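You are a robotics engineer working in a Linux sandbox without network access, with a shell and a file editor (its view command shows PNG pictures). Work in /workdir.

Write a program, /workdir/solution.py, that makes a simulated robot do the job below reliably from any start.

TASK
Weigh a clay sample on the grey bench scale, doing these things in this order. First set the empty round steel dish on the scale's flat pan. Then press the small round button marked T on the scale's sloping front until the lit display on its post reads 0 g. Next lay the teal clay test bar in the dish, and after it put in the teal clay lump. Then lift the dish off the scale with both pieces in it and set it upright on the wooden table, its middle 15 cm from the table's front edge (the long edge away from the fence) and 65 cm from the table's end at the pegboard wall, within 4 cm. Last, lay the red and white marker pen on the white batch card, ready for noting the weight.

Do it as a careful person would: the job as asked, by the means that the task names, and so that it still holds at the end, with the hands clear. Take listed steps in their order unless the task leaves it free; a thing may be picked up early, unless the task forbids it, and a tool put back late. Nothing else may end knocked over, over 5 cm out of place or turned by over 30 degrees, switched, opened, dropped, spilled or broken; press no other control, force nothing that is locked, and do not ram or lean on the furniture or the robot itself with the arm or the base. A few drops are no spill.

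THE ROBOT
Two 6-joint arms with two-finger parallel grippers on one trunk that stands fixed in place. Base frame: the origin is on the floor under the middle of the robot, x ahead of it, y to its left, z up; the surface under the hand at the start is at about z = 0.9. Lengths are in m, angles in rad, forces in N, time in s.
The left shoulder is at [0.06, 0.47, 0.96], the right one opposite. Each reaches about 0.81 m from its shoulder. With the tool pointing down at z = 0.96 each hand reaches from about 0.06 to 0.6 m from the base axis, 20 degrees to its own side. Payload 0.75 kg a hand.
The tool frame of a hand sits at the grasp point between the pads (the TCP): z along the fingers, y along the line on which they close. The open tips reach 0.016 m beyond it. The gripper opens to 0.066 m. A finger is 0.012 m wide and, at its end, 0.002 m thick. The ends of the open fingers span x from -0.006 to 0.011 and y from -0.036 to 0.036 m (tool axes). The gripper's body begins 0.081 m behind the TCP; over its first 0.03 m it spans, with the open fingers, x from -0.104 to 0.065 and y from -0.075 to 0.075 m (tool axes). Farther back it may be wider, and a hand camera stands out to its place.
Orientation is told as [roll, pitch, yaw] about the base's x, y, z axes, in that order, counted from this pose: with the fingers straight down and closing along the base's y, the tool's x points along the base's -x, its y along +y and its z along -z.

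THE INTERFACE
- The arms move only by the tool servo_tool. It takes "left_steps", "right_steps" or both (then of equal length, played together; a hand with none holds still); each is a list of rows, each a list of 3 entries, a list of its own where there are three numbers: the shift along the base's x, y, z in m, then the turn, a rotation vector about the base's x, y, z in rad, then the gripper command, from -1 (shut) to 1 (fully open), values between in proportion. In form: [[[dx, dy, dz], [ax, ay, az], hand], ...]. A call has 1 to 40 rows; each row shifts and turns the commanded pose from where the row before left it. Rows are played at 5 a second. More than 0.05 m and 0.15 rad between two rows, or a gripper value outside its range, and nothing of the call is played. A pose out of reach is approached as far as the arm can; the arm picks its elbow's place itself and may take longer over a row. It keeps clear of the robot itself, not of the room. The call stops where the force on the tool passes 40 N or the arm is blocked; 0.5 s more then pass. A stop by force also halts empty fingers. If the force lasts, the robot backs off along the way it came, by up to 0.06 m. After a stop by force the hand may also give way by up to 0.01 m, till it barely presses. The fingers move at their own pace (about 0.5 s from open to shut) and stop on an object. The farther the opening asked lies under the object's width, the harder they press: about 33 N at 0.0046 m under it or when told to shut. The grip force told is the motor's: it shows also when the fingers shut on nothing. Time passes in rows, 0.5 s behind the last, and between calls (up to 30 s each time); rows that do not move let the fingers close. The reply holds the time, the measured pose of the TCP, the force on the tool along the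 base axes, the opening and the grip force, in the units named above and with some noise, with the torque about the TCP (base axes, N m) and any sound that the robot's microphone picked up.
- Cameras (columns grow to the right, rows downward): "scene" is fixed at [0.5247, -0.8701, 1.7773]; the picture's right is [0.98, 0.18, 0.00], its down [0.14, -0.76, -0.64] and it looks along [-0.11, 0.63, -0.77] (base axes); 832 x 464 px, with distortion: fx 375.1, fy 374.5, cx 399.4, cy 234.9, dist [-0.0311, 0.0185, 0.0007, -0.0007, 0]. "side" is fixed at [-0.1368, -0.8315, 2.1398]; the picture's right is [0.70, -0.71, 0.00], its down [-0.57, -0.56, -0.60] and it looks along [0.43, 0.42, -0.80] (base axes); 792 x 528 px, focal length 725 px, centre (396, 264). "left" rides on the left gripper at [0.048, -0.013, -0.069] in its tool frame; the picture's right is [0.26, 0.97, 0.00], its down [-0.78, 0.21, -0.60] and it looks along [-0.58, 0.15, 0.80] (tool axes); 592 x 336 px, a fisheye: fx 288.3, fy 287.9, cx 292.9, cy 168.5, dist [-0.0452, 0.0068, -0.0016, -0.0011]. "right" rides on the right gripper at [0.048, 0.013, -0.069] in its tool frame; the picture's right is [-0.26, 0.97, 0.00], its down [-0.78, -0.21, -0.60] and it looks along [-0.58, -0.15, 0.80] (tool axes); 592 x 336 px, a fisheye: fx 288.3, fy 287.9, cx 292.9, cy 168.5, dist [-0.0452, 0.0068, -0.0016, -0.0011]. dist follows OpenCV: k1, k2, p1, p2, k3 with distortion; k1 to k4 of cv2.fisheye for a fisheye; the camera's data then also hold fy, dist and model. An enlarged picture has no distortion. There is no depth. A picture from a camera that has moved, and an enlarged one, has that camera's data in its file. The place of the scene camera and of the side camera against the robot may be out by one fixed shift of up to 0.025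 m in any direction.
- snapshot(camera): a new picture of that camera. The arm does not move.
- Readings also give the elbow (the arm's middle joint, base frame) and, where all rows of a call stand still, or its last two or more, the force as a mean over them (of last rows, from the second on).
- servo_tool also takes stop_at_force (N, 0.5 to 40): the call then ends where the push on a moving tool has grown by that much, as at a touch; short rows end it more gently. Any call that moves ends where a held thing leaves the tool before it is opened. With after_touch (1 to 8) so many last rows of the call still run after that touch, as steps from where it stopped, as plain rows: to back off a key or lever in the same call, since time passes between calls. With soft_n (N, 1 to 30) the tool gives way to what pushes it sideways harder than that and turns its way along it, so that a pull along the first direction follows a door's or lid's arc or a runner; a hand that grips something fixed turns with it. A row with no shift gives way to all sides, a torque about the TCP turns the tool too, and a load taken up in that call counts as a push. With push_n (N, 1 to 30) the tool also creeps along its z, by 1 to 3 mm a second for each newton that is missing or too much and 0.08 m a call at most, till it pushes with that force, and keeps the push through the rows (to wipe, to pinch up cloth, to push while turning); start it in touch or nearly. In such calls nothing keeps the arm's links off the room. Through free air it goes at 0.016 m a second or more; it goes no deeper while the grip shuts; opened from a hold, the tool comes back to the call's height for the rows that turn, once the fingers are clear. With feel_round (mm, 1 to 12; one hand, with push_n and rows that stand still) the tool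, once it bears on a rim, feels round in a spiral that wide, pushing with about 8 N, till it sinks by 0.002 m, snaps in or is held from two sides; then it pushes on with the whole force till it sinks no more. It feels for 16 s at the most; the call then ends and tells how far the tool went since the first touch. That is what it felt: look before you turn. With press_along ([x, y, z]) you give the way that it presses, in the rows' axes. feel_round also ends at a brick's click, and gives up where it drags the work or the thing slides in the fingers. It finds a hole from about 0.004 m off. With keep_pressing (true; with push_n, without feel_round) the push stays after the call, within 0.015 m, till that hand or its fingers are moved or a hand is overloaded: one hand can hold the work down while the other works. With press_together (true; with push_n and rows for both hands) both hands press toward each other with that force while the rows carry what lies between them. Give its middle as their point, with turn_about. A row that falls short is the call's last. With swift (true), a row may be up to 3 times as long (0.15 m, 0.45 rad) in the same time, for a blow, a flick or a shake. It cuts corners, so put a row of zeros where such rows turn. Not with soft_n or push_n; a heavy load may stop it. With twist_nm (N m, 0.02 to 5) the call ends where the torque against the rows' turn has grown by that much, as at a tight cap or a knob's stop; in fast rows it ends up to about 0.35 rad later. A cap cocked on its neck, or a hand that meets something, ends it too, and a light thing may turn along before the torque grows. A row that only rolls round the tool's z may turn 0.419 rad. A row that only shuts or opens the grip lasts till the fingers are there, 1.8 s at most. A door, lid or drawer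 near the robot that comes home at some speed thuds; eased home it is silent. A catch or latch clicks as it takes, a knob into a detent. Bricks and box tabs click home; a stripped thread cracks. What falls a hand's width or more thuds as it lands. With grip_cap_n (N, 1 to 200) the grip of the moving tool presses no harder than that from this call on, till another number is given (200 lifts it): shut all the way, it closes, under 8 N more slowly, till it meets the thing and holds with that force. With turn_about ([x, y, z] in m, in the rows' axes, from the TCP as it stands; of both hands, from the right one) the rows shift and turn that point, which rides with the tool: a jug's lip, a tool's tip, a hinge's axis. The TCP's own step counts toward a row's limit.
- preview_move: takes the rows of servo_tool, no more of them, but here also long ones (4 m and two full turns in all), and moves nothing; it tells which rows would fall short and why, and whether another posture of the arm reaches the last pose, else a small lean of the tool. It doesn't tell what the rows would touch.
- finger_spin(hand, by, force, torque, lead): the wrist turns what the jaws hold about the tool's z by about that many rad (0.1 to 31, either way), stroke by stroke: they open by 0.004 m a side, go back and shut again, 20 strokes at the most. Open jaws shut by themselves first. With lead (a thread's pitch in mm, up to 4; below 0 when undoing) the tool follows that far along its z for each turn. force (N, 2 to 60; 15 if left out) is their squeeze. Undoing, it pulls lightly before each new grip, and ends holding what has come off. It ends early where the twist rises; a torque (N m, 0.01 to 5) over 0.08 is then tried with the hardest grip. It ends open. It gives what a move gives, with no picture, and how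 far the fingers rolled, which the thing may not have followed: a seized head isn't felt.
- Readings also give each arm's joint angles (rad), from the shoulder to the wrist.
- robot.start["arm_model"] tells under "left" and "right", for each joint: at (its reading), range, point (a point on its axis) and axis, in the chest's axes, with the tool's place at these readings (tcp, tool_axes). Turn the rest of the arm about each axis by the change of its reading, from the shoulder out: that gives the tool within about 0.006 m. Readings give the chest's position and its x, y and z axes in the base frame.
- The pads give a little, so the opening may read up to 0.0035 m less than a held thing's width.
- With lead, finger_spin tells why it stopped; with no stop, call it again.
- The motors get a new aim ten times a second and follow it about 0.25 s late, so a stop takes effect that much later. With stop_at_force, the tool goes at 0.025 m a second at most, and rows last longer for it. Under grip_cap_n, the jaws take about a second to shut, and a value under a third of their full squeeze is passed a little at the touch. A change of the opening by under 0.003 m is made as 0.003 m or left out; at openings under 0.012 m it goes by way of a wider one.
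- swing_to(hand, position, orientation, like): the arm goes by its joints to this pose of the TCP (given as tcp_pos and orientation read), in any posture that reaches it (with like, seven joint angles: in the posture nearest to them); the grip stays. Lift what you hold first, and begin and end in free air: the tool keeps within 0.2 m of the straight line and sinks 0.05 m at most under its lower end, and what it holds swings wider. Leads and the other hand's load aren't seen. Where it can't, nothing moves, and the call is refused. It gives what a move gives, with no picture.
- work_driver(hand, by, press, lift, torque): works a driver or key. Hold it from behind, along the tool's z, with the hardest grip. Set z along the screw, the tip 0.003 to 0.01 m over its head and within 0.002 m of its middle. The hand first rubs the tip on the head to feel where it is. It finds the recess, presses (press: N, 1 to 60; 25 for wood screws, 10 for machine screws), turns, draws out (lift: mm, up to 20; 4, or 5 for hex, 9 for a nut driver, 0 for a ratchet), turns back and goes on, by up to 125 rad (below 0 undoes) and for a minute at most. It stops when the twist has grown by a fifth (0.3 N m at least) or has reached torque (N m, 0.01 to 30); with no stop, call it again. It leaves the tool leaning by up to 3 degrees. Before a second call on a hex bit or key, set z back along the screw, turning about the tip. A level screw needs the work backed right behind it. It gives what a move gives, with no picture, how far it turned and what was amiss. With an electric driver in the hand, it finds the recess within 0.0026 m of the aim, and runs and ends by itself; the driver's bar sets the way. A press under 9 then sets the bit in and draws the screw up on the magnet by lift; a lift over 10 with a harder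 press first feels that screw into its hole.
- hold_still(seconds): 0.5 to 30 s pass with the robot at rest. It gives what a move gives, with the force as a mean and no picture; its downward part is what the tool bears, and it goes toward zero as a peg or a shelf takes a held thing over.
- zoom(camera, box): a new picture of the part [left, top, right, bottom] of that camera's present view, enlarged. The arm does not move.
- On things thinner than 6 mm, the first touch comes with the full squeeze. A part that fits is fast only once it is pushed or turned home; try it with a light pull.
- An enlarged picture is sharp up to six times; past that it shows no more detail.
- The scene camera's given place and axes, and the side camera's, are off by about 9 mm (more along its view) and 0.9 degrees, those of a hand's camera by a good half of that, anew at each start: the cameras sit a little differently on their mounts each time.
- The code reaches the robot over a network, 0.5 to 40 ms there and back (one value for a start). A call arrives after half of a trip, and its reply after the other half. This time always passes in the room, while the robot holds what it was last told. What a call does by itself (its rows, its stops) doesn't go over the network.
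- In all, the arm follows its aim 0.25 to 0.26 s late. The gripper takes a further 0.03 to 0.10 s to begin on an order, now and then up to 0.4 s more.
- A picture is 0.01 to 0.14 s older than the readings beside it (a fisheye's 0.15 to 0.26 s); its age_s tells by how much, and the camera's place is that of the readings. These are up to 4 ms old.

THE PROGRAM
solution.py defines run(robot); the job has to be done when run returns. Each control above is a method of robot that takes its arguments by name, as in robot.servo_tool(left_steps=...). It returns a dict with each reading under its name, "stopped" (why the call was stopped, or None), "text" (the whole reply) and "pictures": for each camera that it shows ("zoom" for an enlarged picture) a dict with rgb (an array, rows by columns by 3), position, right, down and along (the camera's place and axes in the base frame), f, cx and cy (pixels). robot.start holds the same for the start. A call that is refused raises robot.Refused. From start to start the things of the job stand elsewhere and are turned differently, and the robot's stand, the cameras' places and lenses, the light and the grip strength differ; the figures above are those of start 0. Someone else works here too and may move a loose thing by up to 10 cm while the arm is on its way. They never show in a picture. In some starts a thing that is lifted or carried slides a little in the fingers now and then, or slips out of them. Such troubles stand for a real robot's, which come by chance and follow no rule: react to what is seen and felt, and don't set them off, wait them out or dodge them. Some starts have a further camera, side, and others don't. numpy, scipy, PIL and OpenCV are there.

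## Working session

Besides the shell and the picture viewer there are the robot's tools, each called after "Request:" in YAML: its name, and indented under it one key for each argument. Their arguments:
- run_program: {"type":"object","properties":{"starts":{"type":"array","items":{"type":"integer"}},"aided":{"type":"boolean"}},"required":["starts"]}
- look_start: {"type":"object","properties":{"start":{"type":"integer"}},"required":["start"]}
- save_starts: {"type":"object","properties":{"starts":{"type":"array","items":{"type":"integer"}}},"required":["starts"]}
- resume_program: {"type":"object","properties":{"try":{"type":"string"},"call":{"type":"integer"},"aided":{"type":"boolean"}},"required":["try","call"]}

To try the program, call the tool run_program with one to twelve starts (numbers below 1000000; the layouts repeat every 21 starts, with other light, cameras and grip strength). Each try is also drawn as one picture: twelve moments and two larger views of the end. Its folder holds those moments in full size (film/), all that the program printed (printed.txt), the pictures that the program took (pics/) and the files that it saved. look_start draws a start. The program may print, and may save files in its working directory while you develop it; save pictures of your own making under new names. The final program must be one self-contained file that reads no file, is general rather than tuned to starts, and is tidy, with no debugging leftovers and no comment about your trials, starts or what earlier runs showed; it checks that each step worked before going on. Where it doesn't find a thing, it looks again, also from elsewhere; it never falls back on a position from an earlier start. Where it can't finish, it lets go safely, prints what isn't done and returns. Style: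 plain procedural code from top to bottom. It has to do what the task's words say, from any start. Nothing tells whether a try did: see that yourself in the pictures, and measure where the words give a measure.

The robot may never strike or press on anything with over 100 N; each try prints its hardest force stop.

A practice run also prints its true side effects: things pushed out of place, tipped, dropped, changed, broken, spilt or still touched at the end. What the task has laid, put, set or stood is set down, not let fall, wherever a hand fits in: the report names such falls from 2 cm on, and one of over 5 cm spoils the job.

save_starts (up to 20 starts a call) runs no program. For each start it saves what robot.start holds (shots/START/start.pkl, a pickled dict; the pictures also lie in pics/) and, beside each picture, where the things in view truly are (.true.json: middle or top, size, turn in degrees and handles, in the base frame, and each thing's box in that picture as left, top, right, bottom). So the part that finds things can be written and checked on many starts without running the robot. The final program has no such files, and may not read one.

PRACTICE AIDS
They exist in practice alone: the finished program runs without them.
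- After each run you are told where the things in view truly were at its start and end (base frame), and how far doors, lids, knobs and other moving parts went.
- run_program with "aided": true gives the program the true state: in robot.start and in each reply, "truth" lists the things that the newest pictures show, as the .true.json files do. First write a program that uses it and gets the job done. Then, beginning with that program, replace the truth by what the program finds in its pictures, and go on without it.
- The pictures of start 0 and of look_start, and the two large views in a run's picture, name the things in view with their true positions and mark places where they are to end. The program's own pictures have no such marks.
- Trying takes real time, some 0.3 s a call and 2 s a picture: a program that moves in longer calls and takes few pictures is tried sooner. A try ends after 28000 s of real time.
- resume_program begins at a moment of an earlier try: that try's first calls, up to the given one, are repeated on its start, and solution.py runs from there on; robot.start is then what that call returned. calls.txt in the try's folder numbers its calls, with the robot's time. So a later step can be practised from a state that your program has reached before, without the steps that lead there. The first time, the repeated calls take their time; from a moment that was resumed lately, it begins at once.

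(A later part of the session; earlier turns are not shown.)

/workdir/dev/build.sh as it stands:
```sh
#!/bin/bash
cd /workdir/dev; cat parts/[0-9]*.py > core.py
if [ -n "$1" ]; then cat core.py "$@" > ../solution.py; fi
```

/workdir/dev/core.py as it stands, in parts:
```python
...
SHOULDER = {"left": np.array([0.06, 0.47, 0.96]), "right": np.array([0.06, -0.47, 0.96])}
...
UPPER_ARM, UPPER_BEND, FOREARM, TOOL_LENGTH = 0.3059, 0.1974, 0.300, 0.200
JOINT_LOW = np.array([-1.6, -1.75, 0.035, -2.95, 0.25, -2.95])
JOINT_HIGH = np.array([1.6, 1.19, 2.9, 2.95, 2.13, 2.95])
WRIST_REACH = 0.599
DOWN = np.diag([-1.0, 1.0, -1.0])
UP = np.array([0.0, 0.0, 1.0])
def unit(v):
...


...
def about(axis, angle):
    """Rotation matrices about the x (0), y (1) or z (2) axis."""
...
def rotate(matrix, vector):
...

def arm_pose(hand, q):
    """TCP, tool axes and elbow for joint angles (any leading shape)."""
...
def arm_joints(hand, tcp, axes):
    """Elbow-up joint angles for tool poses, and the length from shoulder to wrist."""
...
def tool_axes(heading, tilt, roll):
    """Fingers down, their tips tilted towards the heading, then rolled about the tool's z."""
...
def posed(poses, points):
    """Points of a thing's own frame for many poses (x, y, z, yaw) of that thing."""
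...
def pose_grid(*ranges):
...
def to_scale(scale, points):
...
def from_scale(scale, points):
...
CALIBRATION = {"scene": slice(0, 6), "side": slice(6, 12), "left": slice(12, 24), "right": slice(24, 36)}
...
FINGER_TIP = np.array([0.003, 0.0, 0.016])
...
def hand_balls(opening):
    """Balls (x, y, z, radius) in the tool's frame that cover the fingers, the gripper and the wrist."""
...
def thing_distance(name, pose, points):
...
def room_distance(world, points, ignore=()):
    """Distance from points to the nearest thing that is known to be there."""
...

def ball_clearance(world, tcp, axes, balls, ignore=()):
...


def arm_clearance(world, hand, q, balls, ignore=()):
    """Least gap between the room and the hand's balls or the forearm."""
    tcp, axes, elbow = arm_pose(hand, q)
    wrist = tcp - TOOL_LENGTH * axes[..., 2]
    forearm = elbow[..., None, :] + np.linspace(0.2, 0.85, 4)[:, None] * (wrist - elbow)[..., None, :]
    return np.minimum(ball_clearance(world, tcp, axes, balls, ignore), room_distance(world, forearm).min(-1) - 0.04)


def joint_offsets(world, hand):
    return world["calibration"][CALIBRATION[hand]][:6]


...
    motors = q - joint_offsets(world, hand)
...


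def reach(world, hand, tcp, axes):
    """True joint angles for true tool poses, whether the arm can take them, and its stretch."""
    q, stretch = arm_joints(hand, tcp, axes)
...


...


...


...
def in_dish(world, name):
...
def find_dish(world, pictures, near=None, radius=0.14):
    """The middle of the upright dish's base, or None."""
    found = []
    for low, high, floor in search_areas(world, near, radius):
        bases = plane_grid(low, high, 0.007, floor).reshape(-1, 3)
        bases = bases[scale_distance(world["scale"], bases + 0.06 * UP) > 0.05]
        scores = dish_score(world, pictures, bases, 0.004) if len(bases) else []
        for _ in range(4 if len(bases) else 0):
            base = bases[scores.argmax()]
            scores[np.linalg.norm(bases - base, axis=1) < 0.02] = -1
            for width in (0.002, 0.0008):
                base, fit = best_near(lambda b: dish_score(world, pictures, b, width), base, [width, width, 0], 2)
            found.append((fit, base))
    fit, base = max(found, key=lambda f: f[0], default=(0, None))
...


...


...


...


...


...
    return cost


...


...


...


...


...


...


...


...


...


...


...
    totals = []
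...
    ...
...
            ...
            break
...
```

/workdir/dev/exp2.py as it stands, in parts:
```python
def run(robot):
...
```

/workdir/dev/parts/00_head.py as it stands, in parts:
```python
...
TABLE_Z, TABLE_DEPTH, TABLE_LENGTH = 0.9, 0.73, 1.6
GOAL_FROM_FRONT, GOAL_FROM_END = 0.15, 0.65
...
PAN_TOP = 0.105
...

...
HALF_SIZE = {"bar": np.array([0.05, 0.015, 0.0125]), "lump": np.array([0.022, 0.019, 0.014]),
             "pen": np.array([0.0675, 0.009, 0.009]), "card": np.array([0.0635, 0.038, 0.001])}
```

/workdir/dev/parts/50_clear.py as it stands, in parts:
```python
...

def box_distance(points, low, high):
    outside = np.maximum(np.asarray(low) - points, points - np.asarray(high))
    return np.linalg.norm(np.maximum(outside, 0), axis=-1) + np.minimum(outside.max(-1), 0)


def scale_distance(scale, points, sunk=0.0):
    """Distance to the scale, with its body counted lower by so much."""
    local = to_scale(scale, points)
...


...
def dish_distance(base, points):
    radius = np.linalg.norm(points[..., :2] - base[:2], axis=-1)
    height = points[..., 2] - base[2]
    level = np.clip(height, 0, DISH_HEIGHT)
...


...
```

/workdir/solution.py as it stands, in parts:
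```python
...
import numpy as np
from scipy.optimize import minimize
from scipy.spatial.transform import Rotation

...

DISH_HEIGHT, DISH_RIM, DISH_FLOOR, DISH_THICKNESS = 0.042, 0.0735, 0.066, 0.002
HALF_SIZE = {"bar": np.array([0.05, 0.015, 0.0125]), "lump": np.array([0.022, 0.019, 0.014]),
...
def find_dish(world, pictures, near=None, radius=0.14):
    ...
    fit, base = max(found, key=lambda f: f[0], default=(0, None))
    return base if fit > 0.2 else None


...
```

```bash
cd /workdir/dev; python - <<'E'
import re
s=open('parts/00_head.py').read()
s=s.replace("from scipy.optimize import minimize\n","")
s=s.replace("DISH_HEIGHT, DISH_RIM, DISH_FLOOR, DISH_THICKNESS = 0.042, 0.0735, 0.066, 0.002",
"DISH_HEIGHT, DISH_RIM, DISH_FLOOR, DISH_THICKNESS, DISH_SLOPE = 0.042, 0.0735, 0.066, 0.002, 0.125")
open('parts/00_head.py','w').write(s)

s=open('parts/55_find.py').read()
s=re.sub(r'\n *world\["debug.*','',s)
s=s.replace("return base if fit > 0.2 else None","return base if fit > 0.27 else None")
open('parts/55_find.py','w').write(s)

s=open('parts/50_clear.py').read()
a=s.index("def ball_clearance"); 
s=s[:a]+'''def ball_clearance(world, tcp, axes, balls, ignore=()):
    points = tcp[..., None, :] + balls[..., :3] @ np.swapaxes(axes, -1, -2)
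    return (room_distance(world, points, ignore) - balls[..., 3]).min(-1)


def arm_clearance(world, hand, q, balls, ignore=()):
    """Least gap between the room and the hand's balls or the forearm."""
    tcp, axes, elbow = arm_pose(hand, q)
    wrist = tcp - TOOL_LENGTH * axes[..., 2]
    forearm = elbow[..., None, :] + np.linspace(0.2, 0.85, 4)[:, None] * (wrist - elbow)[..., None, :]
    return np.minimum(ball_clearance(world, tcp, axes, balls, ignore), room_distance(world, forearm).min(-1) - 0.04)


def joint_offsets(world, hand):
    return world["calibration"][CALIBRATION[hand]][:6]


def within_limits(world, hand, q):
    motors = q - joint_offsets(world, hand)
    return ((motors > JOINT_LOW) & (motors < JOINT_HIGH)).all(-1)


def reach(world, hand, tcp, axes):
    """True joint angles for true tool poses, whether the arm can take them, and its stretch."""
    q, stretch = arm_joints(hand, tcp, axes)
    return q, (stretch < WRIST_REACH) & (stretch > 0.2) & within_limits(world, hand, q), stretch


def beyond(value, start, scale):
    return (np.maximum(value - start, 0) / scale) ** 2


def posture_cost(world, hand, tcp, axes):
    """Joint angles, and a cost that grows towards the arm's limits and is infinite past them."""
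    q, possible, stretch = reach(world, hand, tcp, axes)
    cost = beyond(stretch, 0.54, 0.05) + beyond(-stretch, -0.32, 0.08) + beyond(-q[..., 4], -0.75, 0.35)
    cost += beyond(q[..., 4], 1.9, 0.2) + beyond(np.abs(q[..., 3]), 1.0, 0.8) + beyond(np.abs(q[..., 5]), 1.8, 0.9)
    return q, np.where(possible & (stretch < WRIST_REACH - 0.004), cost, np.inf)


def raised(hand, tcp, axes, rise, inward=0.0):
    """The TCP higher up, and drawn in towards the shoulder by at least what the arm's length demands."""
    wrist = tcp + rise * UP - TOOL_LENGTH * axes[..., 2] - SHOULDER[hand]
    allowed = np.sqrt(np.maximum((WRIST_REACH - 0.001) ** 2 - wrist[..., 2:] ** 2, 0.01))
    outward = wrist * [1, 1, 0]
    return tcp + rise * UP - unit(outward) * np.maximum(np.linalg.norm(outward, axis=-1, keepdims=True) - allowed, inward)


def leg(hand, start, end, level):
    """A straight path in the joints; if level, changed so that the tool turns about the vertical only."""
    path = np.linspace(start, end, 17)
    if level:
        tcp, axes, _ = arm_pose(hand, path[1:])
        m = axes @ axes[-1].T
        upright = about(2, np.arctan2(m[:, 1, 0] - m[:, 0, 1], m[:, 0, 0] + m[:, 1, 1])) @ axes[-1]
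        path[1:] = arm_joints(hand, tcp + TOOL_LENGTH * (upright - axes)[..., 2], upright)[0]
    return path


def keeps_clear(gaps, wanted):
    """Whether a path keeps the wanted gap, leaving out the way off its start and on to its end."""
    part = np.linspace(0, 1, len(gaps))
    needed = np.minimum(min(gaps[0], wanted) + 0.1 * part, min(gaps[-1], wanted) + 0.1 * (1 - part))
    return (gaps >= np.minimum(needed, wanted) - 0.002).all()


def free_path(world, hand, start, end, balls, level):
    """The corners of a clear joint path, by way of raised and drawn-in poses if need be; or None."""
    def eased(q, rise, inward):
        tcp, axes, _ = arm_pose(hand, q)
        q, possible, _ = reach(world, hand, raised(hand, tcp, axes, rise, inward), axes)
        return [q] if possible else []

    routes = [[start, end]]
    for rise, inward in [(0.04, 0), (0.08, 0.02), (0.12, 0.02), (0.12, 0.07), (0.06, 0.1), (0.17, 0.1), (0.12, 0.18), (0.2, 0.2)]:
        first, last = eased(start, rise, inward), eased(end, rise, inward)
        routes += [[start] + via + [end] for via in (first, last, first + last)]
    if not level:
        home = reach(world, hand, *park_pose(hand))[0]
        routes += [route[:2] + [home] + route[2:] for route in routes if len(route) == 4] + [[start, home, end]]
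    paths = [np.concatenate([leg(hand, a, b, level) for a, b in zip(route, route[1:])]) for route in routes]
    gaps = [arm_clearance(world, hand, path, balls) for path in paths]
    for wanted in (0.04, 0.025, 0.012):
        for route, path, gap in zip(routes, paths, gaps):
            smooth = np.abs(np.diff(path, axis=0)).max() < 0.6 and within_limits(world, hand, path[3:]).all()
            if keeps_clear(gap, wanted) and (smooth or not level):
                return route
    return None


def park_pose(hand):
    return SHOULDER[hand] + [0.19, 0.0, 0.18], DOWN


'''
open('parts/50_clear.py','w').write(s)
E
cat > parts/80_plan.py <<'E'
# ---------------------------------------------------------------- choosing grips and places

YAWS = np.radians(np.arange(0, 360, 15))
RING = np.stack([np.cos(YAWS), np.sin(YAWS), 0 * YAWS], 1)
HOP_COST = 2.0

# Per thing: the openings to take it and to let it go, the squeeze (N), the fingertips' gap over
# what it lies on, the tool's tilts (degrees) and the grips' offsets along it.
HANDLING = {"dish": dict(take=0.03, release=0.026, squeeze=200, gap=0.008,
                         tilts=(-44, -36, -27, -15, 0, 15, 27, 36, 44), offsets=(0,)),
            "bar": dict(take=0.054, release=0.04, squeeze=15, gap=0.005,
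                        tilts=(0, 15, 27, 36, 43), offsets=(-0.025, -0.012, 0)),
            "lump": dict(take=0.066, release=0.05, squeeze=15, gap=0.004,
                         tilts=(0, 15, 27, 36, 43), offsets=(0,)),
            "pen": dict(take=0.042, release=0.034, squeeze=25, gap=0.002,
                        tilts=(0, 15, 27, 36, 43), offsets=(-0.045, -0.03, -0.015, 0))}
RISE = 0.065


def thing_balls(name):
    """Balls (x, y, z, radius) in a thing's own frame that mark its extent."""
    if name == "dish":
        centres = np.r_[0.06 * RING + 0.008 * UP, 0.067 * RING[::2] + 0.034 * UP, 0.03 * RING[::4] + 0.008 * UP]
        return np.c_[centres, np.full(len(centres), 0.008)]
    if name == "lump":
        return np.array([[0, 0, 0.004, 0.021]])
    centres = pose_grid(np.linspace(-1, 1, 5), (-1, 1), (-1, 1)) * (HALF_SIZE[name] - 0.002)
    return np.c_[centres, np.full(len(centres), 0.002)]


def grip_table(name):
    """The ways to hold a thing: TCP and tool axes in its frame, balls round hand and thing, and cost."""
    how, grips = HANDLING[name], []
    floor, top = (0, DISH_HEIGHT) if name == "dish" else np.array([-1, 1]) * HALF_SIZE[name][2]
    for tilt, roll, offset in itertools.product(np.radians(how["tilts"]), (0, np.pi), how["offsets"]):
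        axes = tool_axes(0, tilt, roll)
        z = floor + how["gap"] + 0.005 * abs(np.sin(tilt))
        tip = np.array([offset + 0.5 * (top - z) * np.tan(tilt), 0, z])
        if name == "dish":
            axes = about(0, -DISH_SLOPE) @ axes
            tip[1] = DISH_FLOOR + 0.001 + z * DISH_SLOPE - tip[0] ** 2 / (4 * DISH_FLOOR)
        tcp = tip - axes @ FINGER_TIP
        body, thing = hand_balls(0.0), thing_balls(name)
        body = body[body[:, 2] < -0.06]
        if (tcp[2] + body[:, :3] @ axes[2] - body[:, 3]).min() > floor + 0.005:
            load = np.c_[(thing[:, :3] - tcp) @ axes, thing[:, 3]]
            grips.append(dict(tcp=tcp, axes=axes, take=np.r_[hand_balls(how["take"]), load],
                              release=np.r_[hand_balls(how["release"]), load],
                              cost=(tilt / 0.6) ** 2 + (offset / 0.025) ** 2))
    return {key: np.array([grip[key] for grip in grips]) for key in grips[0]}


def grip_pose(grips, poses):
    """TCP and tool axes for a grip, or for a table of them, on a thing at its poses."""
    frames = about(2, poses[..., 3])
    return poses[..., :3] + rotate(frames, grips["tcp"]), frames @ grips["axes"]


def without(world, name):
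    """The world as it is while a thing, and what lies in it, is in the hand."""
    gone = [name] + [other for other in ("bar", "lump") if name == "dish" and in_dish(world, other)]
    return dict(world, **dict.fromkeys(gone))


def gap_cost(gaps):
    return np.where(gaps > 0.001, beyond(-gaps, -0.012, 0.008), np.inf)


def grip_costs(world, hand, grips, poses, phase):
    """The cost of each grip (columns) on a thing at each pose (rows), the way down to it included."""
    tcp, axes = grip_pose(grips, poses[:, None])
    _, cost = posture_cost(world, hand, tcp, axes)
    for rise in (0, 0.025, 0.045, RISE):
        cells = np.argwhere(np.isfinite(cost))
        for part in np.array_split(cells, len(cells) // 2000 + 1):
            at = tuple(part.T)
            q, possible, _ = reach(world, hand, raised(hand, tcp[at], axes[at], rise), axes[at])
            gaps = arm_clearance(world, hand, q, grips[phase][at[1]], ("table", "pan"))
            cost[at] += np.where(possible, gap_cost(gaps) / 2, np.inf)
    return cost


def with_yaws(places, yaws):
    return np.array([[*place[:3], yaw] for place in places for yaw in yaws]).reshape(-1, 4)


def holds(world, name):
    """The poses, alike by a thing's symmetry, in which it can be taken, and the cost of each."""
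    if name == "dish":
        return with_yaws([world[name]], YAWS), contents_cost(world)
    if name == "lump":
        return with_yaws([world[name]], world[name][3] + YAWS), 0.6 * np.sin(2 * YAWS[:, None]) ** 2 + np.sin(YAWS[:, None]) ** 2
    return with_yaws([world[name]], world[name][3] + YAWS[::12]), np.zeros((2, 1))


def contents_cost(world):
    """The cost of each grip (columns) round the dish's rim (rows) for how near the fingers come to the clay."""
    grips = grip_table("dish")
    tcp, axes = grip_pose(grips, with_yaws([world["dish"]], YAWS)[:, None])
    points = tcp[..., None, :] + hand_balls(HANDLING["dish"]["take"])[:, :3] @ np.swapaxes(axes, -1, -2)
    gaps = np.full(tcp.shape[:2], 1.0)
    for name in ("bar", "lump"):
        if in_dish(world, name):
            gaps = np.minimum(gaps, (thing_distance(name, world[name], points) - hand_balls(0.0)[:, 3]).min(-1))
    return gap_cost(gaps)


def goal_place(world):
    return np.array([world["front"] + GOAL_FROM_FRONT, world["end"] - GOAL_FROM_END, TABLE_Z])


def dish_spots(world):
    """Where the dish is and where it may stand: on the pan, at its goal, or on the table between the arms."""
    pan = from_scale(world["scale"], pose_grid((-0.032, -0.016, 0), np.linspace(-0.066, 0.066, 7), [PAN_TOP]))
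    goal = goal_place(world) + np.r_[[[0, 0, 0]], 0.018 * RING[::3]]
    table = pose_grid(world["front"] + np.arange(0.09, 0.26, 0.03), world["scale"][1] + np.arange(-0.3, 0.4, 0.03), [TABLE_Z])
    table = table[np.all([np.linalg.norm(table - shoulder, axis=1) < 0.76 for shoulder in SHOULDER.values()], 0)]
    table = table[ball_clearance(without(world, "dish"), table, np.eye(3), thing_balls("dish"), ["table"]) > 0.02]
    spots = np.r_[[world["dish"]], pan, goal, table]
    costs = {hand: grip_costs(without(world, "dish"), hand, grip_table("dish"), with_yaws(spots, YAWS), "take")
             .reshape(len(spots), len(YAWS), -1) for hand in SHOULDER}
    return spots, costs


def dish_routes(costs, blocked, finish):
    """The cost to go from each spot (rows) and turn (columns) of the dish, in hops by either hand."""
    index = np.arange(len(YAWS))
    to_go = finish[:, None] + 0.0 * index
    own = blocked + grip_table("dish")["cost"] + HOP_COST
    for cost in list(costs.values()) * 3:
        arrive = (cost[:, None] + to_go[:, index - index[:, None], None]).min((0, 2))
        to_go = np.minimum(to_go, (cost[:, (index + index[:, None]) % len(index)] + own + arrive).min((2, 3)))
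    return to_go


def goal_cost(world, spots):
    off = np.linalg.norm(spots - goal_place(world), axis=1)
    return np.where(off < 0.02, 1.5 * (off / 0.018) ** 2, np.inf)


def loaded(world, yaw):
    """The world as it will be with the bar on one side of the dish and the lump on the other."""
    floor = world["dish"] + DISH_THICKNESS * UP
    return dict(world, **{name: np.r_[floor + about(2, yaw) @ [0, aside, HALF_SIZE[name][2]], yaw]
                          for name, aside in (("bar", 0.012), ("lump", -0.033))})


def transfer_cost(world, name, targets):
    """The least cost of taking a thing to each target with one hand."""
    grips, (origins, own), rest = grip_table(name), holds(world, name), without(world, name)
    return np.min([(grip_costs(rest, hand, grips, targets, "release") + grips["cost"]
                    + (grip_costs(rest, hand, grips, origins, "take") + own).min(0)).min(1) for hand in SHOULDER], 0)


def dish_targets(world, spots, to_go):
    index = np.arange(len(YAWS))
    return with_yaws(spots, YAWS), np.swapaxes(to_go[:, index - index[:, None]], 0, 1).reshape(len(index), -1)


def towards_pan(world):
    """Targets for the empty dish's next hop, on its way to where it can be filled and taken off again."""
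    spots, costs = dish_spots(world)
    onward = dish_routes(costs, contents_cost(loaded(world, 0.0)), goal_cost(world, spots)).min(1)
    pan = np.flatnonzero(spots[:, 2] > TABLE_Z + 0.05)
    filling = 0.0
    if world["bar"] is not None:
        over = with_yaws(spots[pan] + 0.04 * UP, YAWS)
        filling = transfer_cost(dict(world, dish=None), "bar", over).reshape(len(pan), -1).min(1)
    off_middle = ((to_scale(world["scale"], spots[pan])[:, :2] / [0.04, 0.07]) ** 2).sum(1)
    finish = np.full(len(spots), np.inf)
    finish[pan] = np.minimum(onward[pan], 30) + 2 * np.minimum(filling, 30) + 0.7 * off_middle
    return spots, dish_routes(costs, contents_cost(world), finish)


def towards_goal(world):
    spots, costs = dish_spots(world)
    return spots, dish_routes(costs, contents_cost(world), goal_cost(world, spots))


def lump_targets(world):
    """The roomiest places in the dish, in all turns."""
    places = np.concatenate([radius * RING for radius in (0.027, 0.033, 0.039)])
    places = world["dish"] + places + (DISH_THICKNESS + HALF_SIZE["lump"][2]) * UP
    room = room_distance(without(world, "lump"), places, ("table", "pan"))
    return with_yaws(places[np.argsort(-room)[:6]], YAWS), 0.0


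def bar_targets(world):
    """Places at one side of the dish that leave room for the lump, and for the fingers on the rim."""
    futures = [loaded(world, yaw) for yaw in YAWS]
    spots, costs = dish_spots(world)
    cost = np.minimum(dish_routes(costs, contents_cost(futures[0]), goal_cost(world, spots))[0], 30)
    if world["lump"] is not None and not in_dish(world, "lump"):
        before_lump = [dict(future, lump=world["lump"]) for future in futures]
        cost += [min(transfer_cost(w, "lump", lump_targets(w)[0]).min(), 30) for w in before_lump]
    poses = np.array([future["bar"] for future in futures])
    return np.r_[poses, poses + [0, 0, 0, np.pi]], np.tile(cost, 2)


def pen_targets(world):
    """Places on the card, best in its middle and along it."""
    offsets = pose_grid(np.linspace(-0.036, 0.036, 5), np.linspace(-0.02, 0.02, 5), [0.001 + HALF_SIZE["pen"][2]])
    cost = 2 * ((offsets[:, :2] / [0.036, 0.02]) ** 2).sum(1)[:, None] + 2 * np.sin(YAWS) ** 2
    return with_yaws(posed(world["card"], offsets), world["card"][3] + YAWS), cost.ravel()


def carry_path(world, hand, grip, origin, target):
    ends = [reach(world, hand, raised(hand, tcp, axes, RISE), axes)[0]
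            for tcp, axes in (grip_pose(grip, origin), grip_pose(grip, target))]
    return free_path(world, hand, *ends, grip["release"], True)


def choose_move(world, name, targets, extra):
    """The best hand, grip, pose to take the thing in and target, with a clear way between; or None."""
    grips, (origins, own), rest = grip_table(name), holds(world, name), without(world, name)
    extra = np.broadcast_to(extra, (len(origins), len(targets)))
    totals = []
    for hand in SHOULDER:
        q = [reach(world, hand, *grip_pose(grips, poses[:, None]))[0][..., 5] for poses in (origins, targets)]
        take = grip_costs(rest, hand, grips, origins, "take") + own + grips["cost"]
        release = grip_costs(rest, hand, grips, targets, "release") if np.isfinite(take).any() else 0.0
        totals.append(take[:, None] + release + extra[..., None] + 0.15 * np.abs(q[0][:, None] - q[1]))
    totals = np.array(totals)
    for _ in range(25):
        h, o, t, g = np.unravel_index(totals.argmin(), totals.shape)
        if np.isinf(totals[h, o, t, g]):
            break
        hand, grip = list(SHOULDER)[h], {key: values[g] for key, values in grips.items()}
        if carry_path(rest, hand, grip, origins[o], targets[t]):
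            world["cost"] = totals[h, o, t, g]
            return hand, grip, origins[o], targets[t]
        totals[h, o, np.abs(targets[:, 3] - targets[t, 3]) < 0.01, g] = np.inf
    return None


E
cat > t42.py <<'E'
from common import *
import core as C, sys, time
from multiprocessing import Pool
LAY=pickle.load(open('layouts.pkl','rb'))
def desc(w,name,m):
    if m is None: return name+' NONE'
    hand,grip,o,t=m
    st=[C.reach(w,hand,*C.grip_pose(grip,p))[2] for p in (o,t)]
    tilt=np.degrees(np.arccos(-grip['axes'][2,2]))
    where=''
    if name=='dish': where='pan%s'%np.round(C.to_scale(w['scale'],t[:3])[:2]*100).astype(int) if t[2]>0.95 else 'G%.0f'%(1e3*np.linalg.norm(t[:3]-C.goal_place(w))) if np.linalg.norm(t[:3]-C.goal_place(w))<0.02 else 'tab%s'%np.round(C.to_scale(w['scale'],t[:3])[:2]*100).astype(int)
    if name=='pen': where='off%.0f a%.0f'%(1e3*np.linalg.norm(t[:2]-w['card'][:2]),np.degrees(np.arcsin(abs(np.sin(t[3]-w['card'][3])))))
    return '%s %s t%.0f %.0f/%.0f %s c%.1f'%(name,hand[0].upper(),tilt,st[0]*1e3,st[1]*1e3,where,w['cost'])
def apply(w,name,m):
    hand,grip,o,t=m
    if name=='dish':
        for k in('bar','lump'):
            if C.in_dish(w,k): w[k]=np.r_[t[:3]+C.about(2,t[3]-o[3])@(w[k][:3]-o[:3]),w[k][3]+t[3]-o[3]]
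        w['dish']=t[:3].copy()
    else: w[name]=t.copy()
def one(n):
    w=dict(LAY[n],calibration=np.zeros(36)); w['lump']=w['lump'].copy(); w['lump'][2]=0.914; out=[]; t0=time.time()
    def step(name,tg):
        m=C.choose_move(w,name,*tg); out.append(desc(w,name,m))
        if m: apply(w,name,m)
        return m
    for _ in range(3):
        spots,togo=C.towards_pan(w)
        if w['dish'][2]>0.95 and togo[0,0]>=togo[np.flatnonzero(spots[:,2]>0.95)].min()-1e-6+0 and togo[0,0]<togo[spots[:,2]>0.95].min()+C.HOP_COST: break
        if not step('dish',C.dish_targets(w,spots,togo)): break
    step('bar',C.bar_targets(w)); step('lump',C.lump_targets(w))
    for _ in range(3):
        if np.linalg.norm(w['dish']-C.goal_place(w))<0.02: break
        if not step('dish',C.dish_targets(w,*C.towards_goal(w))): break
    step('pen',C.pen_targets(w))
    print(n,'%.0fs'%(time.time()-t0),' | '.join(out),flush=True)
if __name__=='__main__':
    with Pool(2) as p: p.map(one,[int(a) for a in sys.argv[1:]] or range(21),1)
E
export OMP_NUM_THREADS=1 OPENBLAS_NUM_THREADS=1; ./build.sh; time python t42.py 0 4
```

```text
4 38s dish L t37 563/535 tab[-31  -6] c71.8 | dish R t37 349/578 pan[-3 -7] c68.5 | bar NONE | lump NONE | dish R t37 578/533 tab[-31  18] c3.7 | dish L t7 421/395 G0 c0.0 | pen R t43 410/591 off18 a15 c4.3
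0 52s dish L t7 546/459 tab[-12  30] c4.4 | dish R t7 538/471 pan[0 0] c2.4 | bar R t15 542/500  c2.5 | lump R t0 369/531  c0.2 | dish R t7 461/547 G0 c0.0 | pen R t27 444/574 off0 a60 c2.7
real	0m53.169s
user	1m19.275s
sys	0m11.056s
```

```bash
cd /workdir/dev; export OMP_NUM_THREADS=1 OPENBLAS_NUM_THREADS=1; cat > t43.py <<'E'
from common import *
import core as C, cProfile, pstats
LAY=pickle.load(open('layouts.pkl','rb'))
w=dict(LAY[4],calibration=np.zeros(36)); w['dish']=C.from_scale(w['scale'],[-0.032,-0.066,0.105])
for name in ('bar','lump'):
    G=C.grip_table(name); print(name,len(G['cost']))
    head=np.arctan2(*(w['dish']-C.SHOULDER['right'])[1::-1]); print('dist',np.linalg.norm((w['dish']-C.SHOULDER['right'])[:2]))
    pose=C.loaded(w,head)['bar']
    if name=='lump': pose=np.r_[w['dish']+[0,0,0.016]+C.about(2,head)@[0,-0.033,0],head]
    tcp,axes=C.grip_pose(G,pose); rest=C.without(w,name)
    for g in range(len(tcp)):
        out=[]
        for rise in (0,0.025,0.045):
            p=C.raised('right',tcp[g],axes[g],rise); b=G['release'][g]; d=C.room_distance(rest,p+b[:,:3]@axes[g].T,('table','pan'))-b[:,3]
            out.append('%5.1f(b%d z%.3f)'%(d.min()*1e3,d.argmin(),b[d.argmin(),2]))
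        print(g,'tilt %.0f'%np.degrees(np.arccos(-G['axes'][g,2,2])),'roll',int(G['axes'][g,1,1]<0),G['tcp'][g],'st %.3f'%C.reach(w,'right',tcp[g],axes[g])[2],*out)
cProfile.run('C.dish_spots(w)','/tmp/p'); pstats.Stats('/tmp/p').sort_stats('tottime').print_stats(6)
E
python t43.py
```

```text
bar 30
dist 0.6734812543790658
0 tilt 0 roll 0 [-0.022  0.     0.009] st 0.705  -2.3(b76 z-0.002)   8.0(b75 z0.019)  19.2(b75 z0.019)
1 tilt 0 roll 0 [-0.009  0.     0.009] st 0.717   8.3(b76 z-0.002)  20.7(b76 z-0.002)  31.8(b75 z0.019)
2 tilt 0 roll 0 [0.003 0.    0.009] st 0.728  17.0(b71 z0.019)  32.2(b76 z-0.002)  43.6(b75 z0.019)
3 tilt 0 roll 1 [-0.028 -0.     0.009] st 0.699  -3.0(b77 z0.019)   2.0(b75 z0.019)  13.6(b75 z0.019)
4 tilt 0 roll 1 [-0.015 -0.     0.009] st 0.711   2.3(b76 z-0.002)  15.0(b75 z0.019)  25.9(b75 z0.019)
5 tilt 0 roll 1 [-0.003 -0.     0.009] st 0.722  14.3(b76 z-0.002)  26.4(b76 z-0.002)  37.7(b75 z0.019)
6 tilt 15 roll 0 [-0.024  0.     0.01 ] st 0.653  -1.3(b69 z0.026)  -0.4(b67 z0.026)   6.3(b73 z0.032)
7 tilt 15 roll 0 [-0.011  0.     0.01 ] st 0.665   0.1(b68 z0.002)   0.3(b73 z0.029)   3.7(b71 z0.029)
8 tilt 15 roll 0 [0.001 0.    0.01 ] st 0.676  -2.1(b73 z0.026)   0.6(b71 z0.026)   5.8(b77 z0.032)
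9 tilt 15 roll 1 [-0.03  -0.     0.008] st 0.647  -3.7(b32 z-0.020)  -3.1(b69 z0.026)   5.8(b67 z0.026)
10 tilt 15 roll 1 [-0.017 -0.     0.008] st 0.659  -3.7(b32 z-0.020)   5.9(b67 z0.023)   3.6(b73 z0.029)
11 tilt 15 roll 1 [-0.005 -0.     0.008] st 0.670  -3.7(b32 z-0.020)  -2.3(b73 z0.026)   6.5(b71 z0.026)
12 tilt 27 roll 0 [-0.025  0.     0.01 ] st 0.610  -8.3(b32 z-0.020)  -0.6(b59 z0.008)   6.7(b65 z0.019)
13 tilt 27 roll 0 [-0.012  0.     0.01 ] st 0.622  -8.4(b32 z-0.020)   0.1(b65 z0.013)   3.6(b63 z0.013)
14 tilt 27 roll 0 [-0.    0.    0.01] st 0.633  -8.6(b32 z-0.020)   0.5(b63 z0.008)   6.1(b69 z0.019)
15 tilt 27 roll 1 [-0.03  -0.     0.008] st 0.604  -5.0(b12 z-0.035)  -2.9(b61 z0.008)   5.2(b59 z0.008)
16 tilt 27 roll 1 [-0.017 -0.     0.008] st 0.616  -5.1(b12 z-0.035)   4.0(b6 z-0.007)   3.7(b65 z0.013)
17 tilt 27 roll 1 [-0.005 -0.     0.008] st 0.627  -5.1(b12 z-0.035)  -2.2(b65 z0.008)   5.8(b63 z0.008)
18 tilt 36 roll 0 [-0.026  0.     0.01 ] st 0.579 -11.0(b35 z-0.035)   7.9(b32 z-0.020)  16.2(b61 z0.004)
19 tilt 36 roll 0 [-0.013  0.     0.01 ] st 0.591  -4.6(b35 z-0.035)  10.5(b61 z-0.004)   6.2(b61 z-0.004)
20 tilt 36 roll 0 [-0.001  0.     0.01 ] st 0.602  -1.1(b38 z-0.052)  -0.4(b61 z-0.011)   3.5(b59 z-0.011)
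21 tilt 36 roll 1 [-0.031 -0.     0.007] st 0.573 -10.3(b12 z-0.035)  10.3(b9 z-0.020)  16.2(b61 z0.004)
22 tilt 36 roll 1 [-0.018 -0.     0.007] st 0.585  -2.5(b12 z-0.035)  13.2(b61 z-0.004)  11.0(b61 z-0.004)
23 tilt 36 roll 1 [-0.006 -0.     0.007] st 0.596  -0.0(b15 z-0.052)   5.6(b61 z-0.011)   3.7(b61 z-0.011)
24 tilt 43 roll 0 [-0.026  0.     0.01 ] st 0.555  -9.0(b35 z-0.035)   4.6(b32 z-0.020)  16.2(b77 z0.065)
25 tilt 43 roll 0 [-0.013  0.     0.01 ] st 0.567  -6.8(b38 z-0.052)   9.2(b35 z-0.035)  16.2(b77 z0.056)
26 tilt 43 roll 0 [-0.001  0.     0.01 ] st 0.578  -6.7(b38 z-0.052)  13.1(b35 z-0.035)  16.2(b61 z-0.017)
27 tilt 43 roll 1 [-0.03  -0.     0.006] st 0.549 -11.1(b12 z-0.035)   7.2(b9 z-0.020)  16.2(b77 z0.065)
28 tilt 43 roll 1 [-0.017 -0.     0.006] st 0.561  -6.8(b15 z-0.052)  11.7(b12 z-0.035)  16.2(b77 z0.056)
29 tilt 43 roll 1 [-0.005 -0.     0.006] st 0.572  -6.7(b15 z-0.052)  13.2(b61 z-0.017)  16.2(b61 z-0.017)
lump 10
dist 0.6734812543790658
0 tilt 0 roll 0 [0.003 0.    0.006] st 0.728  14.1(b59 z0.002)  39.6(b59 z0.002)  60.2(b59 z0.002)
1 tilt 0 roll 1 [-0.003 -0.     0.006] st 0.722  14.0(b59 z0.002)  39.2(b59 z0.002)  59.7(b59 z0.002)
2 tilt 15 roll 0 [0.002 0.    0.008] st 0.677  -1.0(b59 z0.003)   8.4(b59 z0.003)  25.1(b59 z0.003)
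3 tilt 15 roll 1 [-0.004 -0.     0.006] st 0.671  -7.1(b59 z0.003)   2.2(b59 z0.003)  19.6(b59 z0.003)
4 tilt 27 roll 0 [0.001 0.    0.008] st 0.635  -7.2(b35 z-0.035)  -9.7(b59 z0.003)   0.7(b59 z0.003)
5 tilt 27 roll 1 [-0.004 -0.     0.005] st 0.629  -5.8(b28 z-0.007)  -4.3(b59 z0.003)   2.3(b59 z0.003)
6 tilt 36 roll 0 [0.001 0.    0.008] st 0.603  -8.8(b11 z-0.020)  -0.9(b8 z-0.007)  10.0(b2 z0.013)
7 tilt 36 roll 1 [-0.004 -0.     0.004] st 0.597  -8.9(b33 z-0.035)   1.7(b27 z-0.007)  11.3(b21 z0.013)
8 tilt 43 roll 0 [0.001 0.    0.007] st 0.580  -9.0(b11 z-0.020)   1.3(b11 z-0.020)  12.1(b2 z0.013)
9 tilt 43 roll 1 [-0.004 -0.     0.003] st 0.574  -8.1(b33 z-0.035)   2.2(b27 z-0.007)  12.1(b21 z0.013)
Thu Dec 24 08:10:37 2026    /tmp/p

         15898 function calls in 3.830 seconds

   Ordered by: internal time
   List reduced from 126 to 6 due to restriction <6>

   ncalls  tottime  percall  cumtime  percall filename:lineno(function)
      908    1.796    0.002    1.796    0.002 {method 'reduce' of 'numpy.ufunc' objects}
      357    0.920    0.003    2.908    0.008 /workdir/dev/core.py:541(box_distance)
      153    0.262    0.002    1.554    0.010 /workdir/dev/core.py:555(thing_distance)
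       51    0.172    0.003    3.566    0.070 /workdir/dev/core.py:569(room_distance)
       26    0.137    0.005    3.599    0.138 /workdir/dev/core.py:586(ball_clearance)
```

```bash
cd /workdir/dev; export OMP_NUM_THREADS=1 OPENBLAS_NUM_THREADS=1; python - <<'E'
s=open('parts/50_clear.py').read()
a=s.index("def box_distance"); b=s.index("def scale_distance")
s=s[:a]+'''def box_distance(points, low, high):
    x, y, z = [np.abs(points[..., k] - (low[k] + high[k]) / 2) - (high[k] - low[k]) / 2 for k in range(3)]
    outside = np.sqrt(np.maximum(x, 0) ** 2 + np.maximum(y, 0) ** 2 + np.maximum(z, 0) ** 2)
    return outside + np.minimum(np.maximum(np.maximum(x, y), z), 0)


'''+s[b:]
s=s.replace("radius = np.linalg.norm(points[..., :2] - base[:2], axis=-1)\n    height","radius = np.hypot(points[..., 0] - base[0], points[..., 1] - base[1])\n    height")
s=s.replace('''    points = tcp[..., None, :] + balls[..., :3] @ np.swapaxes(axes, -1, -2)
    return (room_distance(world, points, ignore) - balls[..., 3]).min(-1)''','''    points = tcp[..., None, :] + balls[..., :3] @ np.swapaxes(axes, -1, -2)
    return (room_distance(world, points.reshape(-1, 3), ignore).reshape(points.shape[:-1]) - balls[..., 3]).min(-1)''')
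open('parts/50_clear.py','w').write(s)
s=open('parts/80_plan.py').read()
a=s.index("# Per thing"); b=s.index("RISE = ")
s=s[:a]+'''# Per thing: the openings to take it and to let it go, the squeeze (N), and for its grips the
# tool's tilts (degrees), the offsets along it and the fingertips' gaps over what it lies on.
HANDLING = {"dish": dict(take=0.03, release=0.026, squeeze=200,
                         tilts=(-44, -36, -27, -15, 0, 15, 27, 36, 44), offsets=(0,), gaps=(0.008,)),
            "bar": dict(take=0.054, release=0.038, squeeze=15,
                        tilts=(0, 15, 27, 36, 43), offsets=(-0.024, -0.012, 0), gaps=(0.005, 0.011)),
            "lump": dict(take=0.066, release=0.048, squeeze=15,
                         tilts=(0, 15, 27, 36, 43), offsets=(0,), gaps=(0.003,)),
            "pen": dict(take=0.042, release=0.034, squeeze=25,
                        tilts=(0, 15, 27, 36, 43), offsets=(-0.045, -0.03, -0.015, 0), gaps=(0.002,))}
'''+s[b:]
s=s.replace('''for tilt, roll, offset in itertools.product(np.radians(how["tilts"]), (0, np.pi), how["offsets"]):''','''for tilt, roll, offset, gap in itertools.product(np.radians(how["tilts"]), (0, np.pi), how["offsets"], how["gaps"]):''')
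s=s.replace('''z = floor + how["gap"] + ''','''z = floor + gap + ''')
s=s.replace('''cost=(tilt / 0.6) ** 2 + (offset / 0.025) ** 2))''','''cost=(tilt / 0.6) ** 2 + (offset / 0.025) ** 2 + 150 * gap))''')
s=s.replace("pose_grid((-0.032, -0.016, 0), np.linspace(-0.066, 0.066, 7), [PAN_TOP])","pose_grid((-0.04, -0.02, 0), np.linspace(-0.075, 0.075, 7), [PAN_TOP])")
s=s.replace('''    room = room_distance(without(world, "lump"), places, ("table", "pan"))
    return with_yaws(places[np.argsort(-room)[:6]], YAWS), 0.0''','''    room = room_distance(without(world, "lump"), places, ("table", "pan"))
    return with_hovering(with_yaws(places[np.argsort(-room)[:8]], YAWS), 0.0)''')
s=s.replace('''    return np.r_[poses, poses + [0, 0, 0, np.pi]], np.tile(cost, 2)''','''    return with_hovering(np.r_[poses, poses + [0, 0, 0, np.pi]], np.tile(cost, 2))''')
s=s.replace('''def lump_targets''','''def with_hovering(targets, cost):
    """Adds the same targets a little higher, at a cost, for where the fingers do not fit in lower."""
    heights = np.array([0, 0.007, 0.014])
    raised_targets = targets + heights[:, None, None] * [0, 0, 1, 0]
    return raised_targets.reshape(-1, 4), (cost + 400 * heights[:, None] + np.zeros(len(targets))).ravel()


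def lump_targets''')
s=s.replace('''        cost += [min(transfer_cost(w, "lump", lump_targets(w)[0]).min(), 30) for w in before_lump]''','''        cost += [min(transfer_cost(w, "lump", *lump_targets(w)).min(), 30) for w in before_lump]''')
s=s.replace('''def transfer_cost(world, name, targets):''','''def transfer_cost(world, name, targets, extra):''')
s=s.replace('''    return np.min([(grip_costs(rest, hand, grips, targets, "release") + grips["cost"]
                    + (grip_costs(rest, hand, grips, origins, "take") + own).min(0)).min(1) for hand in SHOULDER], 0)''','''    best = np.full(len(targets), np.inf)
    for hand in SHOULDER:
        take = (grip_costs(rest, hand, grips, origins, "take") + own).min(0) + grips["cost"]
        if np.isfinite(take).any():
            best = np.minimum(best, (take + grip_costs(rest, hand, grips, targets, "release")).min(1))
    return best + extra''')
s=s.replace('''        over = with_yaws(spots[pan] + 0.04 * UP, YAWS)
        filling = transfer_cost(dict(world, dish=None), "bar", over).reshape(len(pan), -1).min(1)''','''        futures = [dict(world, dish=spot) for spot in spots[pan]]
        filling = np.array([transfer_cost(w, "bar", *bar_places(w, 0.0)).min() for w in futures])''')
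a=s.index("def bar_targets"); b=s.index("def pen_targets")
s=s[:a]+'''def bar_places(world, cost):
    poses = np.array([loaded(world, yaw)["bar"] for yaw in YAWS])
    return with_hovering(np.r_[poses, poses + [0, 0, 0, np.pi]], np.tile(cost + 0 * YAWS, 2))


def bar_targets(world):
    """Places at one side of the dish that leave room for the lump, and for the fingers on the rim."""
    spots, costs = dish_spots(world)
    cost = np.minimum(dish_routes(costs, contents_cost(loaded(world, 0.0)), goal_cost(world, spots))[0], 30)
    if world["lump"] is not None and not in_dish(world, "lump"):
        futures = [dict(loaded(world, yaw), lump=world["lump"]) for yaw in YAWS]
        cost += [min(transfer_cost(w, "lump", *lump_targets(w)).min(), 30) for w in futures]
    return bar_places(world, cost)


'''+s[b:]
open('parts/80_plan.py','w').write(s)
s=open('t42.py').read()
s=s.replace("    if name=='pen': where","    if name in('bar','lump'): where='h%.0f'%(1e3*(t[2]-w['dish'][2]-0.002-C.HALF_SIZE[name][2]))+(' z%.0f x%.0f'%(1e3*grip['tcp'][2],1e3*grip['tcp'][0]) if name=='bar' else '')\n    if name=='pen': where")
open('t42.py','w').write(s)
E
./build.sh; time python t42.py 4 7 16 14
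```

```text
7 16s dish L t37 587/521 tab[-30 -12] c23.6 | dish R t28 329/572 pan[-4 -8] c18.5 | bar R t36 520/579 h-0 z16 x-3 c21.0 | lump R t36 361/591 h14 c9.7 | dish R t28 573/526 tab[-30  12] c5.5 | dish L t7 449/370 G0 c1.2 | pen R t36 411/587 off18 a45 c5.1
4 17s dish L t37 563/535 tab[-31  -6] c76.4 | dish R t37 349/568 pan[-4 -8] c72.0 | bar NONE | lump R t43 417/592 h0 c4.5 | dish R t37 568/533 tab[-31  18] c5.8 | dish L t7 421/395 G0 c1.2 | pen R t43 410/591 off18 a15 c4.6
16 8s dish L t44 592/571 pan[-4  5] c26.7 | dish R t44 581/510 pan[-4 -7] c20.4 | bar R t36 486/577 h-0 z16 x-3 c19.4 | lump R t36 339/592 h0 c4.7 | dish R t44 510/581 pan[-4  5] c8.7 | dish L t44 570/322 G0 c3.5 | pen R t43 470/579 off18 a0 c3.7
14 22s dish L t17 565/372 tab[-34  21] c71.7 | dish R t37 494/564 pan[-2 -3] c68.1 | bar NONE | lump R t43 375/588 h0 c4.3 | dish R t44 542/571 G0 c3.3 | pen R t36 576/570 off0 a45 c3.4
real	0m39.084s
user	0m53.806s
sys	0m9.140s
```

```bash
cd /workdir/dev; export OMP_NUM_THREADS=1 OPENBLAS_NUM_THREADS=1; python - <<'E'
s=open('parts/80_plan.py').read()
s=s.replace('''    frames = about(2, poses[..., 3])
''','''    frames = about(2, poses[..., 3]) @ about(0, poses[..., 4])
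''')
s=s.replace('''"""TCP and tool axes for a grip, or for a table of them, on a thing at its poses."""''','''"""TCP and tool axes for a grip, or a table of them, on a thing at poses (x, y, z, yaw, cant)."""''')
s=s.replace('''    return np.array([[*place[:3], yaw] for place in places for yaw in yaws]).reshape(-1, 4)''','''    return np.array([[*place[:3], yaw, 0] for place in places for yaw in yaws])''')
s=s.replace('''    return with_yaws([world[name]], world[name][3] + YAWS[::12]), np.zeros((2, 1))
''','''    cants = np.radians(HANDLING[name]["cants"])
    higher = np.maximum(np.abs(np.sin(cants)) * HANDLING[name]["take"] / 2 - 0.002, 0)
    poses = with_yaws([world[name]], world[name][3] + YAWS[::12])[:, None] + np.c_[higher[:, None] * UP, 0 * cants, cants]
    return poses.reshape(-1, 5), np.tile((cants / 0.15) ** 2, 2)[:, None]
''')
s=s.replace("offsets=(-0.024, -0.012, 0), gaps=(0.005, 0.011)),","offsets=(-0.024, -0.012, 0), gaps=(0.004, 0.011),\n                        cants=(-25, -17, -9, 0, 9, 17, 25)),")
s=s.replace("offsets=(-0.045, -0.03, -0.015, 0), gaps=(0.002,))}","offsets=(-0.045, -0.03, -0.015, 0), gaps=(0.002,),\n                        cants=(-17, -12, -6, 0, 6, 12, 17))}")
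s=s.replace('take=0.054','take=0.05').replace('take=0.042, release=0.034','take=0.036, release=0.032')
s=s.replace("[0, 0, 1, 0]\n    return raised_targets.reshape(-1, 4)","[0, 0, 1, 0, 0]\n    return raised_targets.reshape(-1, 5)")
s=s.replace('''    poses = np.array([loaded(world, yaw)["bar"] for yaw in YAWS])
    return with_hovering(np.r_[poses, poses + [0, 0, 0, np.pi]], np.tile(cost + 0 * YAWS, 2))''','''    poses = np.concatenate([with_yaws([loaded(world, yaw)["bar"]], yaw + YAWS[::12]) for yaw in YAWS])
    return with_hovering(poses, np.repeat(cost + 0 * YAWS, 2))''')
s=s.replace("def carry_path(world, hand, grip, origin, target):","def carry_path(world, hand, grip, origin, target, level):").replace('''grip["release"], True)''','''grip["release"], level)''').replace("origins[o], targets[t]):","origins[o], targets[t], name == \"dish\"):")
open('parts/80_plan.py','w').write(s)
s=open('t42.py').read()
s=s.replace("else: w[name]=t.copy()","else: w[name]=t[:4].copy()").replace("    if name=='pen': where","    if o[4]: name+='(cant%.0f)'%np.degrees(o[4])\n    if name[:3]=='pen': where")
open('t42.py','w').write(s)
E
./build.sh; time python t42.py
```

```text
1 18s dish L t44 471/590 pan[-4  2] c13.0 | bar R t27 425/563 h-0 z9 x0 c10.2 | lump R t27 297/594 h0 c3.6 | dish R t37 499/589 G0 c3.3 | pen R t43 398/586 off0 a15 c3.6
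0 39s dish R t44 575/378 pan[0 0] c8.3 | bar R t15 542/500 h-0 z9 x1 c4.7 | lump R t0 368/530 h0 c0.6 | dish R t7 461/547 G0 c1.2 | pen R t27 444/574 off0 a60 c3.0
3 19s dish L t37 500/559 pan[-4  8] c11.5 | bar R t27 500/579 h-0 z9 x0 c9.5 | lump R t36 435/579 h0 c3.5 | dish L t28 579/317 G0 c2.7 | pen R t36 280/575 off0 a15 c2.8
2 45s dish L t7 540/440 tab[-20  27] c11.4 | dish R t7 531/486 pan[-2 -2] c8.2 | bar R t0 541/560 h-0 z8 x-3 c6.8 | lump R t0 351/543 h0 c0.8 | dish R t37 472/589 G0 c3.5 | pen R t43 513/566 off0 a15 c2.8
4 15s dish L t37 563/535 tab[-31  -6] c29.7 | dish R t37 349/568 pan[-4 -8] c25.3 | bar(cant9) R t36 532/593 h-0 z16 x-3 c25.2 | lump R t43 417/594 h14 c10.3 | dish R t37 568/533 tab[-31  18] c6.1 | dish L t7 461/434 G0 c1.3 | pen R t43 410/591 off18 a15 c4.6
5 18s dish L t28 555/372 tab[-23  27] c13.5 | dish R t17 569/548 pan[-2 -2] c9.6 | bar R t27 514/573 h-0 z9 x0 c9.5 | lump R t36 536/575 h0 c3.3 | dish R t37 499/571 G0 c2.7 | pen R t43 479/592 off0 a90 c5.5
6 10s dish L t44 439/591 pan[-4  0] c14.2 | bar R t27 441/584 h-0 z9 x0 c12.1 | lump R t36 343/586 h0 c4.3 | dish L t44 588/330 G0 c4.2 | pen R t43 322/589 off0 a75 c5.7
7 16s dish L t37 587/521 tab[-30 -12] c23.6 | dish R t28 329/572 pan[-4 -8] c18.5 | bar R t36 520/579 h-0 z16 x-3 c21.0 | lump R t36 361/591 h14 c9.7 | dish R t28 573/526 tab[-30  12] c5.5 | dish L t7 449/370 G0 c1.2 | pen R t36 411/587 off18 a45 c5.1
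8 15s dish L t37 407/560 pan[-4  2] c11.5 | bar R t27 488/578 h-0 z9 x0 c9.7 | lump R t36 535/577 h0 c3.4 | dish L t37 560/328 G0 c2.8 | pen R t36 526/564 off0 a15 c1.9
10 8s dish L t44 533/588 pan[-4 -5] c15.3 | bar R t36 461/590 h-0 z16 x-3 c15.1 | lump R t36 403/588 h0 c5.2 | dish L t44 586/322 G0 c4.1 | pen R t36 498/580 off0 a60 c3.7
9 15s dish L t37 472/561 pan[-4  2] c11.1 | bar R t27 521/577 h-0 z9 x0 c9.6 | lump R t36 442/576 h0 c3.3 | dish L t37 561/323 G0 c2.6 | pen R t15 422/554 off0 a0 c0.7
11 14s dish L t44 516/593 pan[-4  5] c17.2 | bar(cant9) R t27 443/582 h-0 z9 x0 c14.3 | lump R t36 360/584 h0 c5.2 | dish L t44 594/312 G0 c4.3 | pen(cant-12) R t43 587/593 off10 a60 c9.5
12 9s dish L t28 402/570 pan[-4 -5] c11.5 | bar R t27 360/578 h-0 z9 x0 c10.2 | lump R t36 516/591 h0 c4.2 | dish L t28 568/317 G0 c2.4 | pen(cant6) R t43 354/595 off10 a90 c9.1
13 8s dish L t44 504/580 pan[-4 -5] c13.9 | bar R t27 476/586 h-0 z9 x0 c12.1 | lump R t36 343/591 h0 c4.6 | dish L t44 577/322 G0 c3.8 | pen R t43 423/587 off18 a45 c5.1
15 12s dish L t7 354/549 pan[-4 -2] c8.4 | bar R t27 431/578 h-0 z9 x0 c8.5 | lump R t36 339/585 h0 c3.3 | dish L t17 562/308 G0 c1.6 | pen R t27 346/567 off0 a0 c1.5
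14 23s dish L t17 565/411 tab[-31  18] c19.5 | dish R t17 527/573 pan[-4 -8] c15.8 | bar(cant-9) R t27 576/589 h-0 z9 x0 c13.8 | lump R t36 549/594 h0 c4.6 | dish R t37 526/589 G0 c3.3 | pen R t43 574/571 off0 a30 c3.3
16 8s dish L t44 592/571 pan[-4  5] c26.4 | dish R t44 581/510 pan[-4 -7] c20.2 | bar R t36 486/577 h-0 z16 x-3 c19.4 | lump R t36 339/592 h0 c4.7 | dish R t44 510/581 pan[-4  5] c8.7 | dish L t44 570/322 G0 c3.5 | pen R t43 470/579 off18 a0 c3.7
17 11s dish L t37 580/313 tab[-26  24] c22.3 | dish R t37 585/528 pan[-4 -8] c17.2 | bar R t27 560/588 h-0 z7 x-17 c16.3 | lump R t36 475/590 h0 c4.7 | dish R t37 528/585 tab[-26  24] c6.3 | dish L t7 436/457 G0 c1.2 | pen(cant-12) R t43 589/592 off10 a60 c9.6
18 7s dish L t44 537/581 pan[-4 -2] c17.6 | bar R t36 486/584 h-0 z16 x-3 c19.9 | lump R t43 526/582 h14 c10.3 | dish L t44 580/322 G0 c4.4 | pen R t43 366/579 off0 a60 c4.5
19 26s dish L t7 542/402 tab[-20  27] c14.9 | dish R t28 555/491 pan[-2 -5] c11.7 | bar R t15 452/566 h-0 z9 x1 c10.1 | lump R t27 288/569 h0 c2.1 | dish R t28 491/555 tab[-20  27] c5.1 | dish L t7 493/423 G0 c1.2 | pen R t36 329/562 off0 a15 c1.8
20 39s dish L t44 594/475 tab[-11  27] c14.1 | dish R t7 545/515 pan[ 0 -3] c7.6 | bar R t15 535/553 h-0 z9 x1 c6.9 | lump R t15 367/572 h0 c1.2 | dish R t37 451/570 G0 c2.7 | pen R t27 411/584 off0 a30 c2.4
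real	3m14.078s
user	5m24.551s
sys	0m46.350s
```

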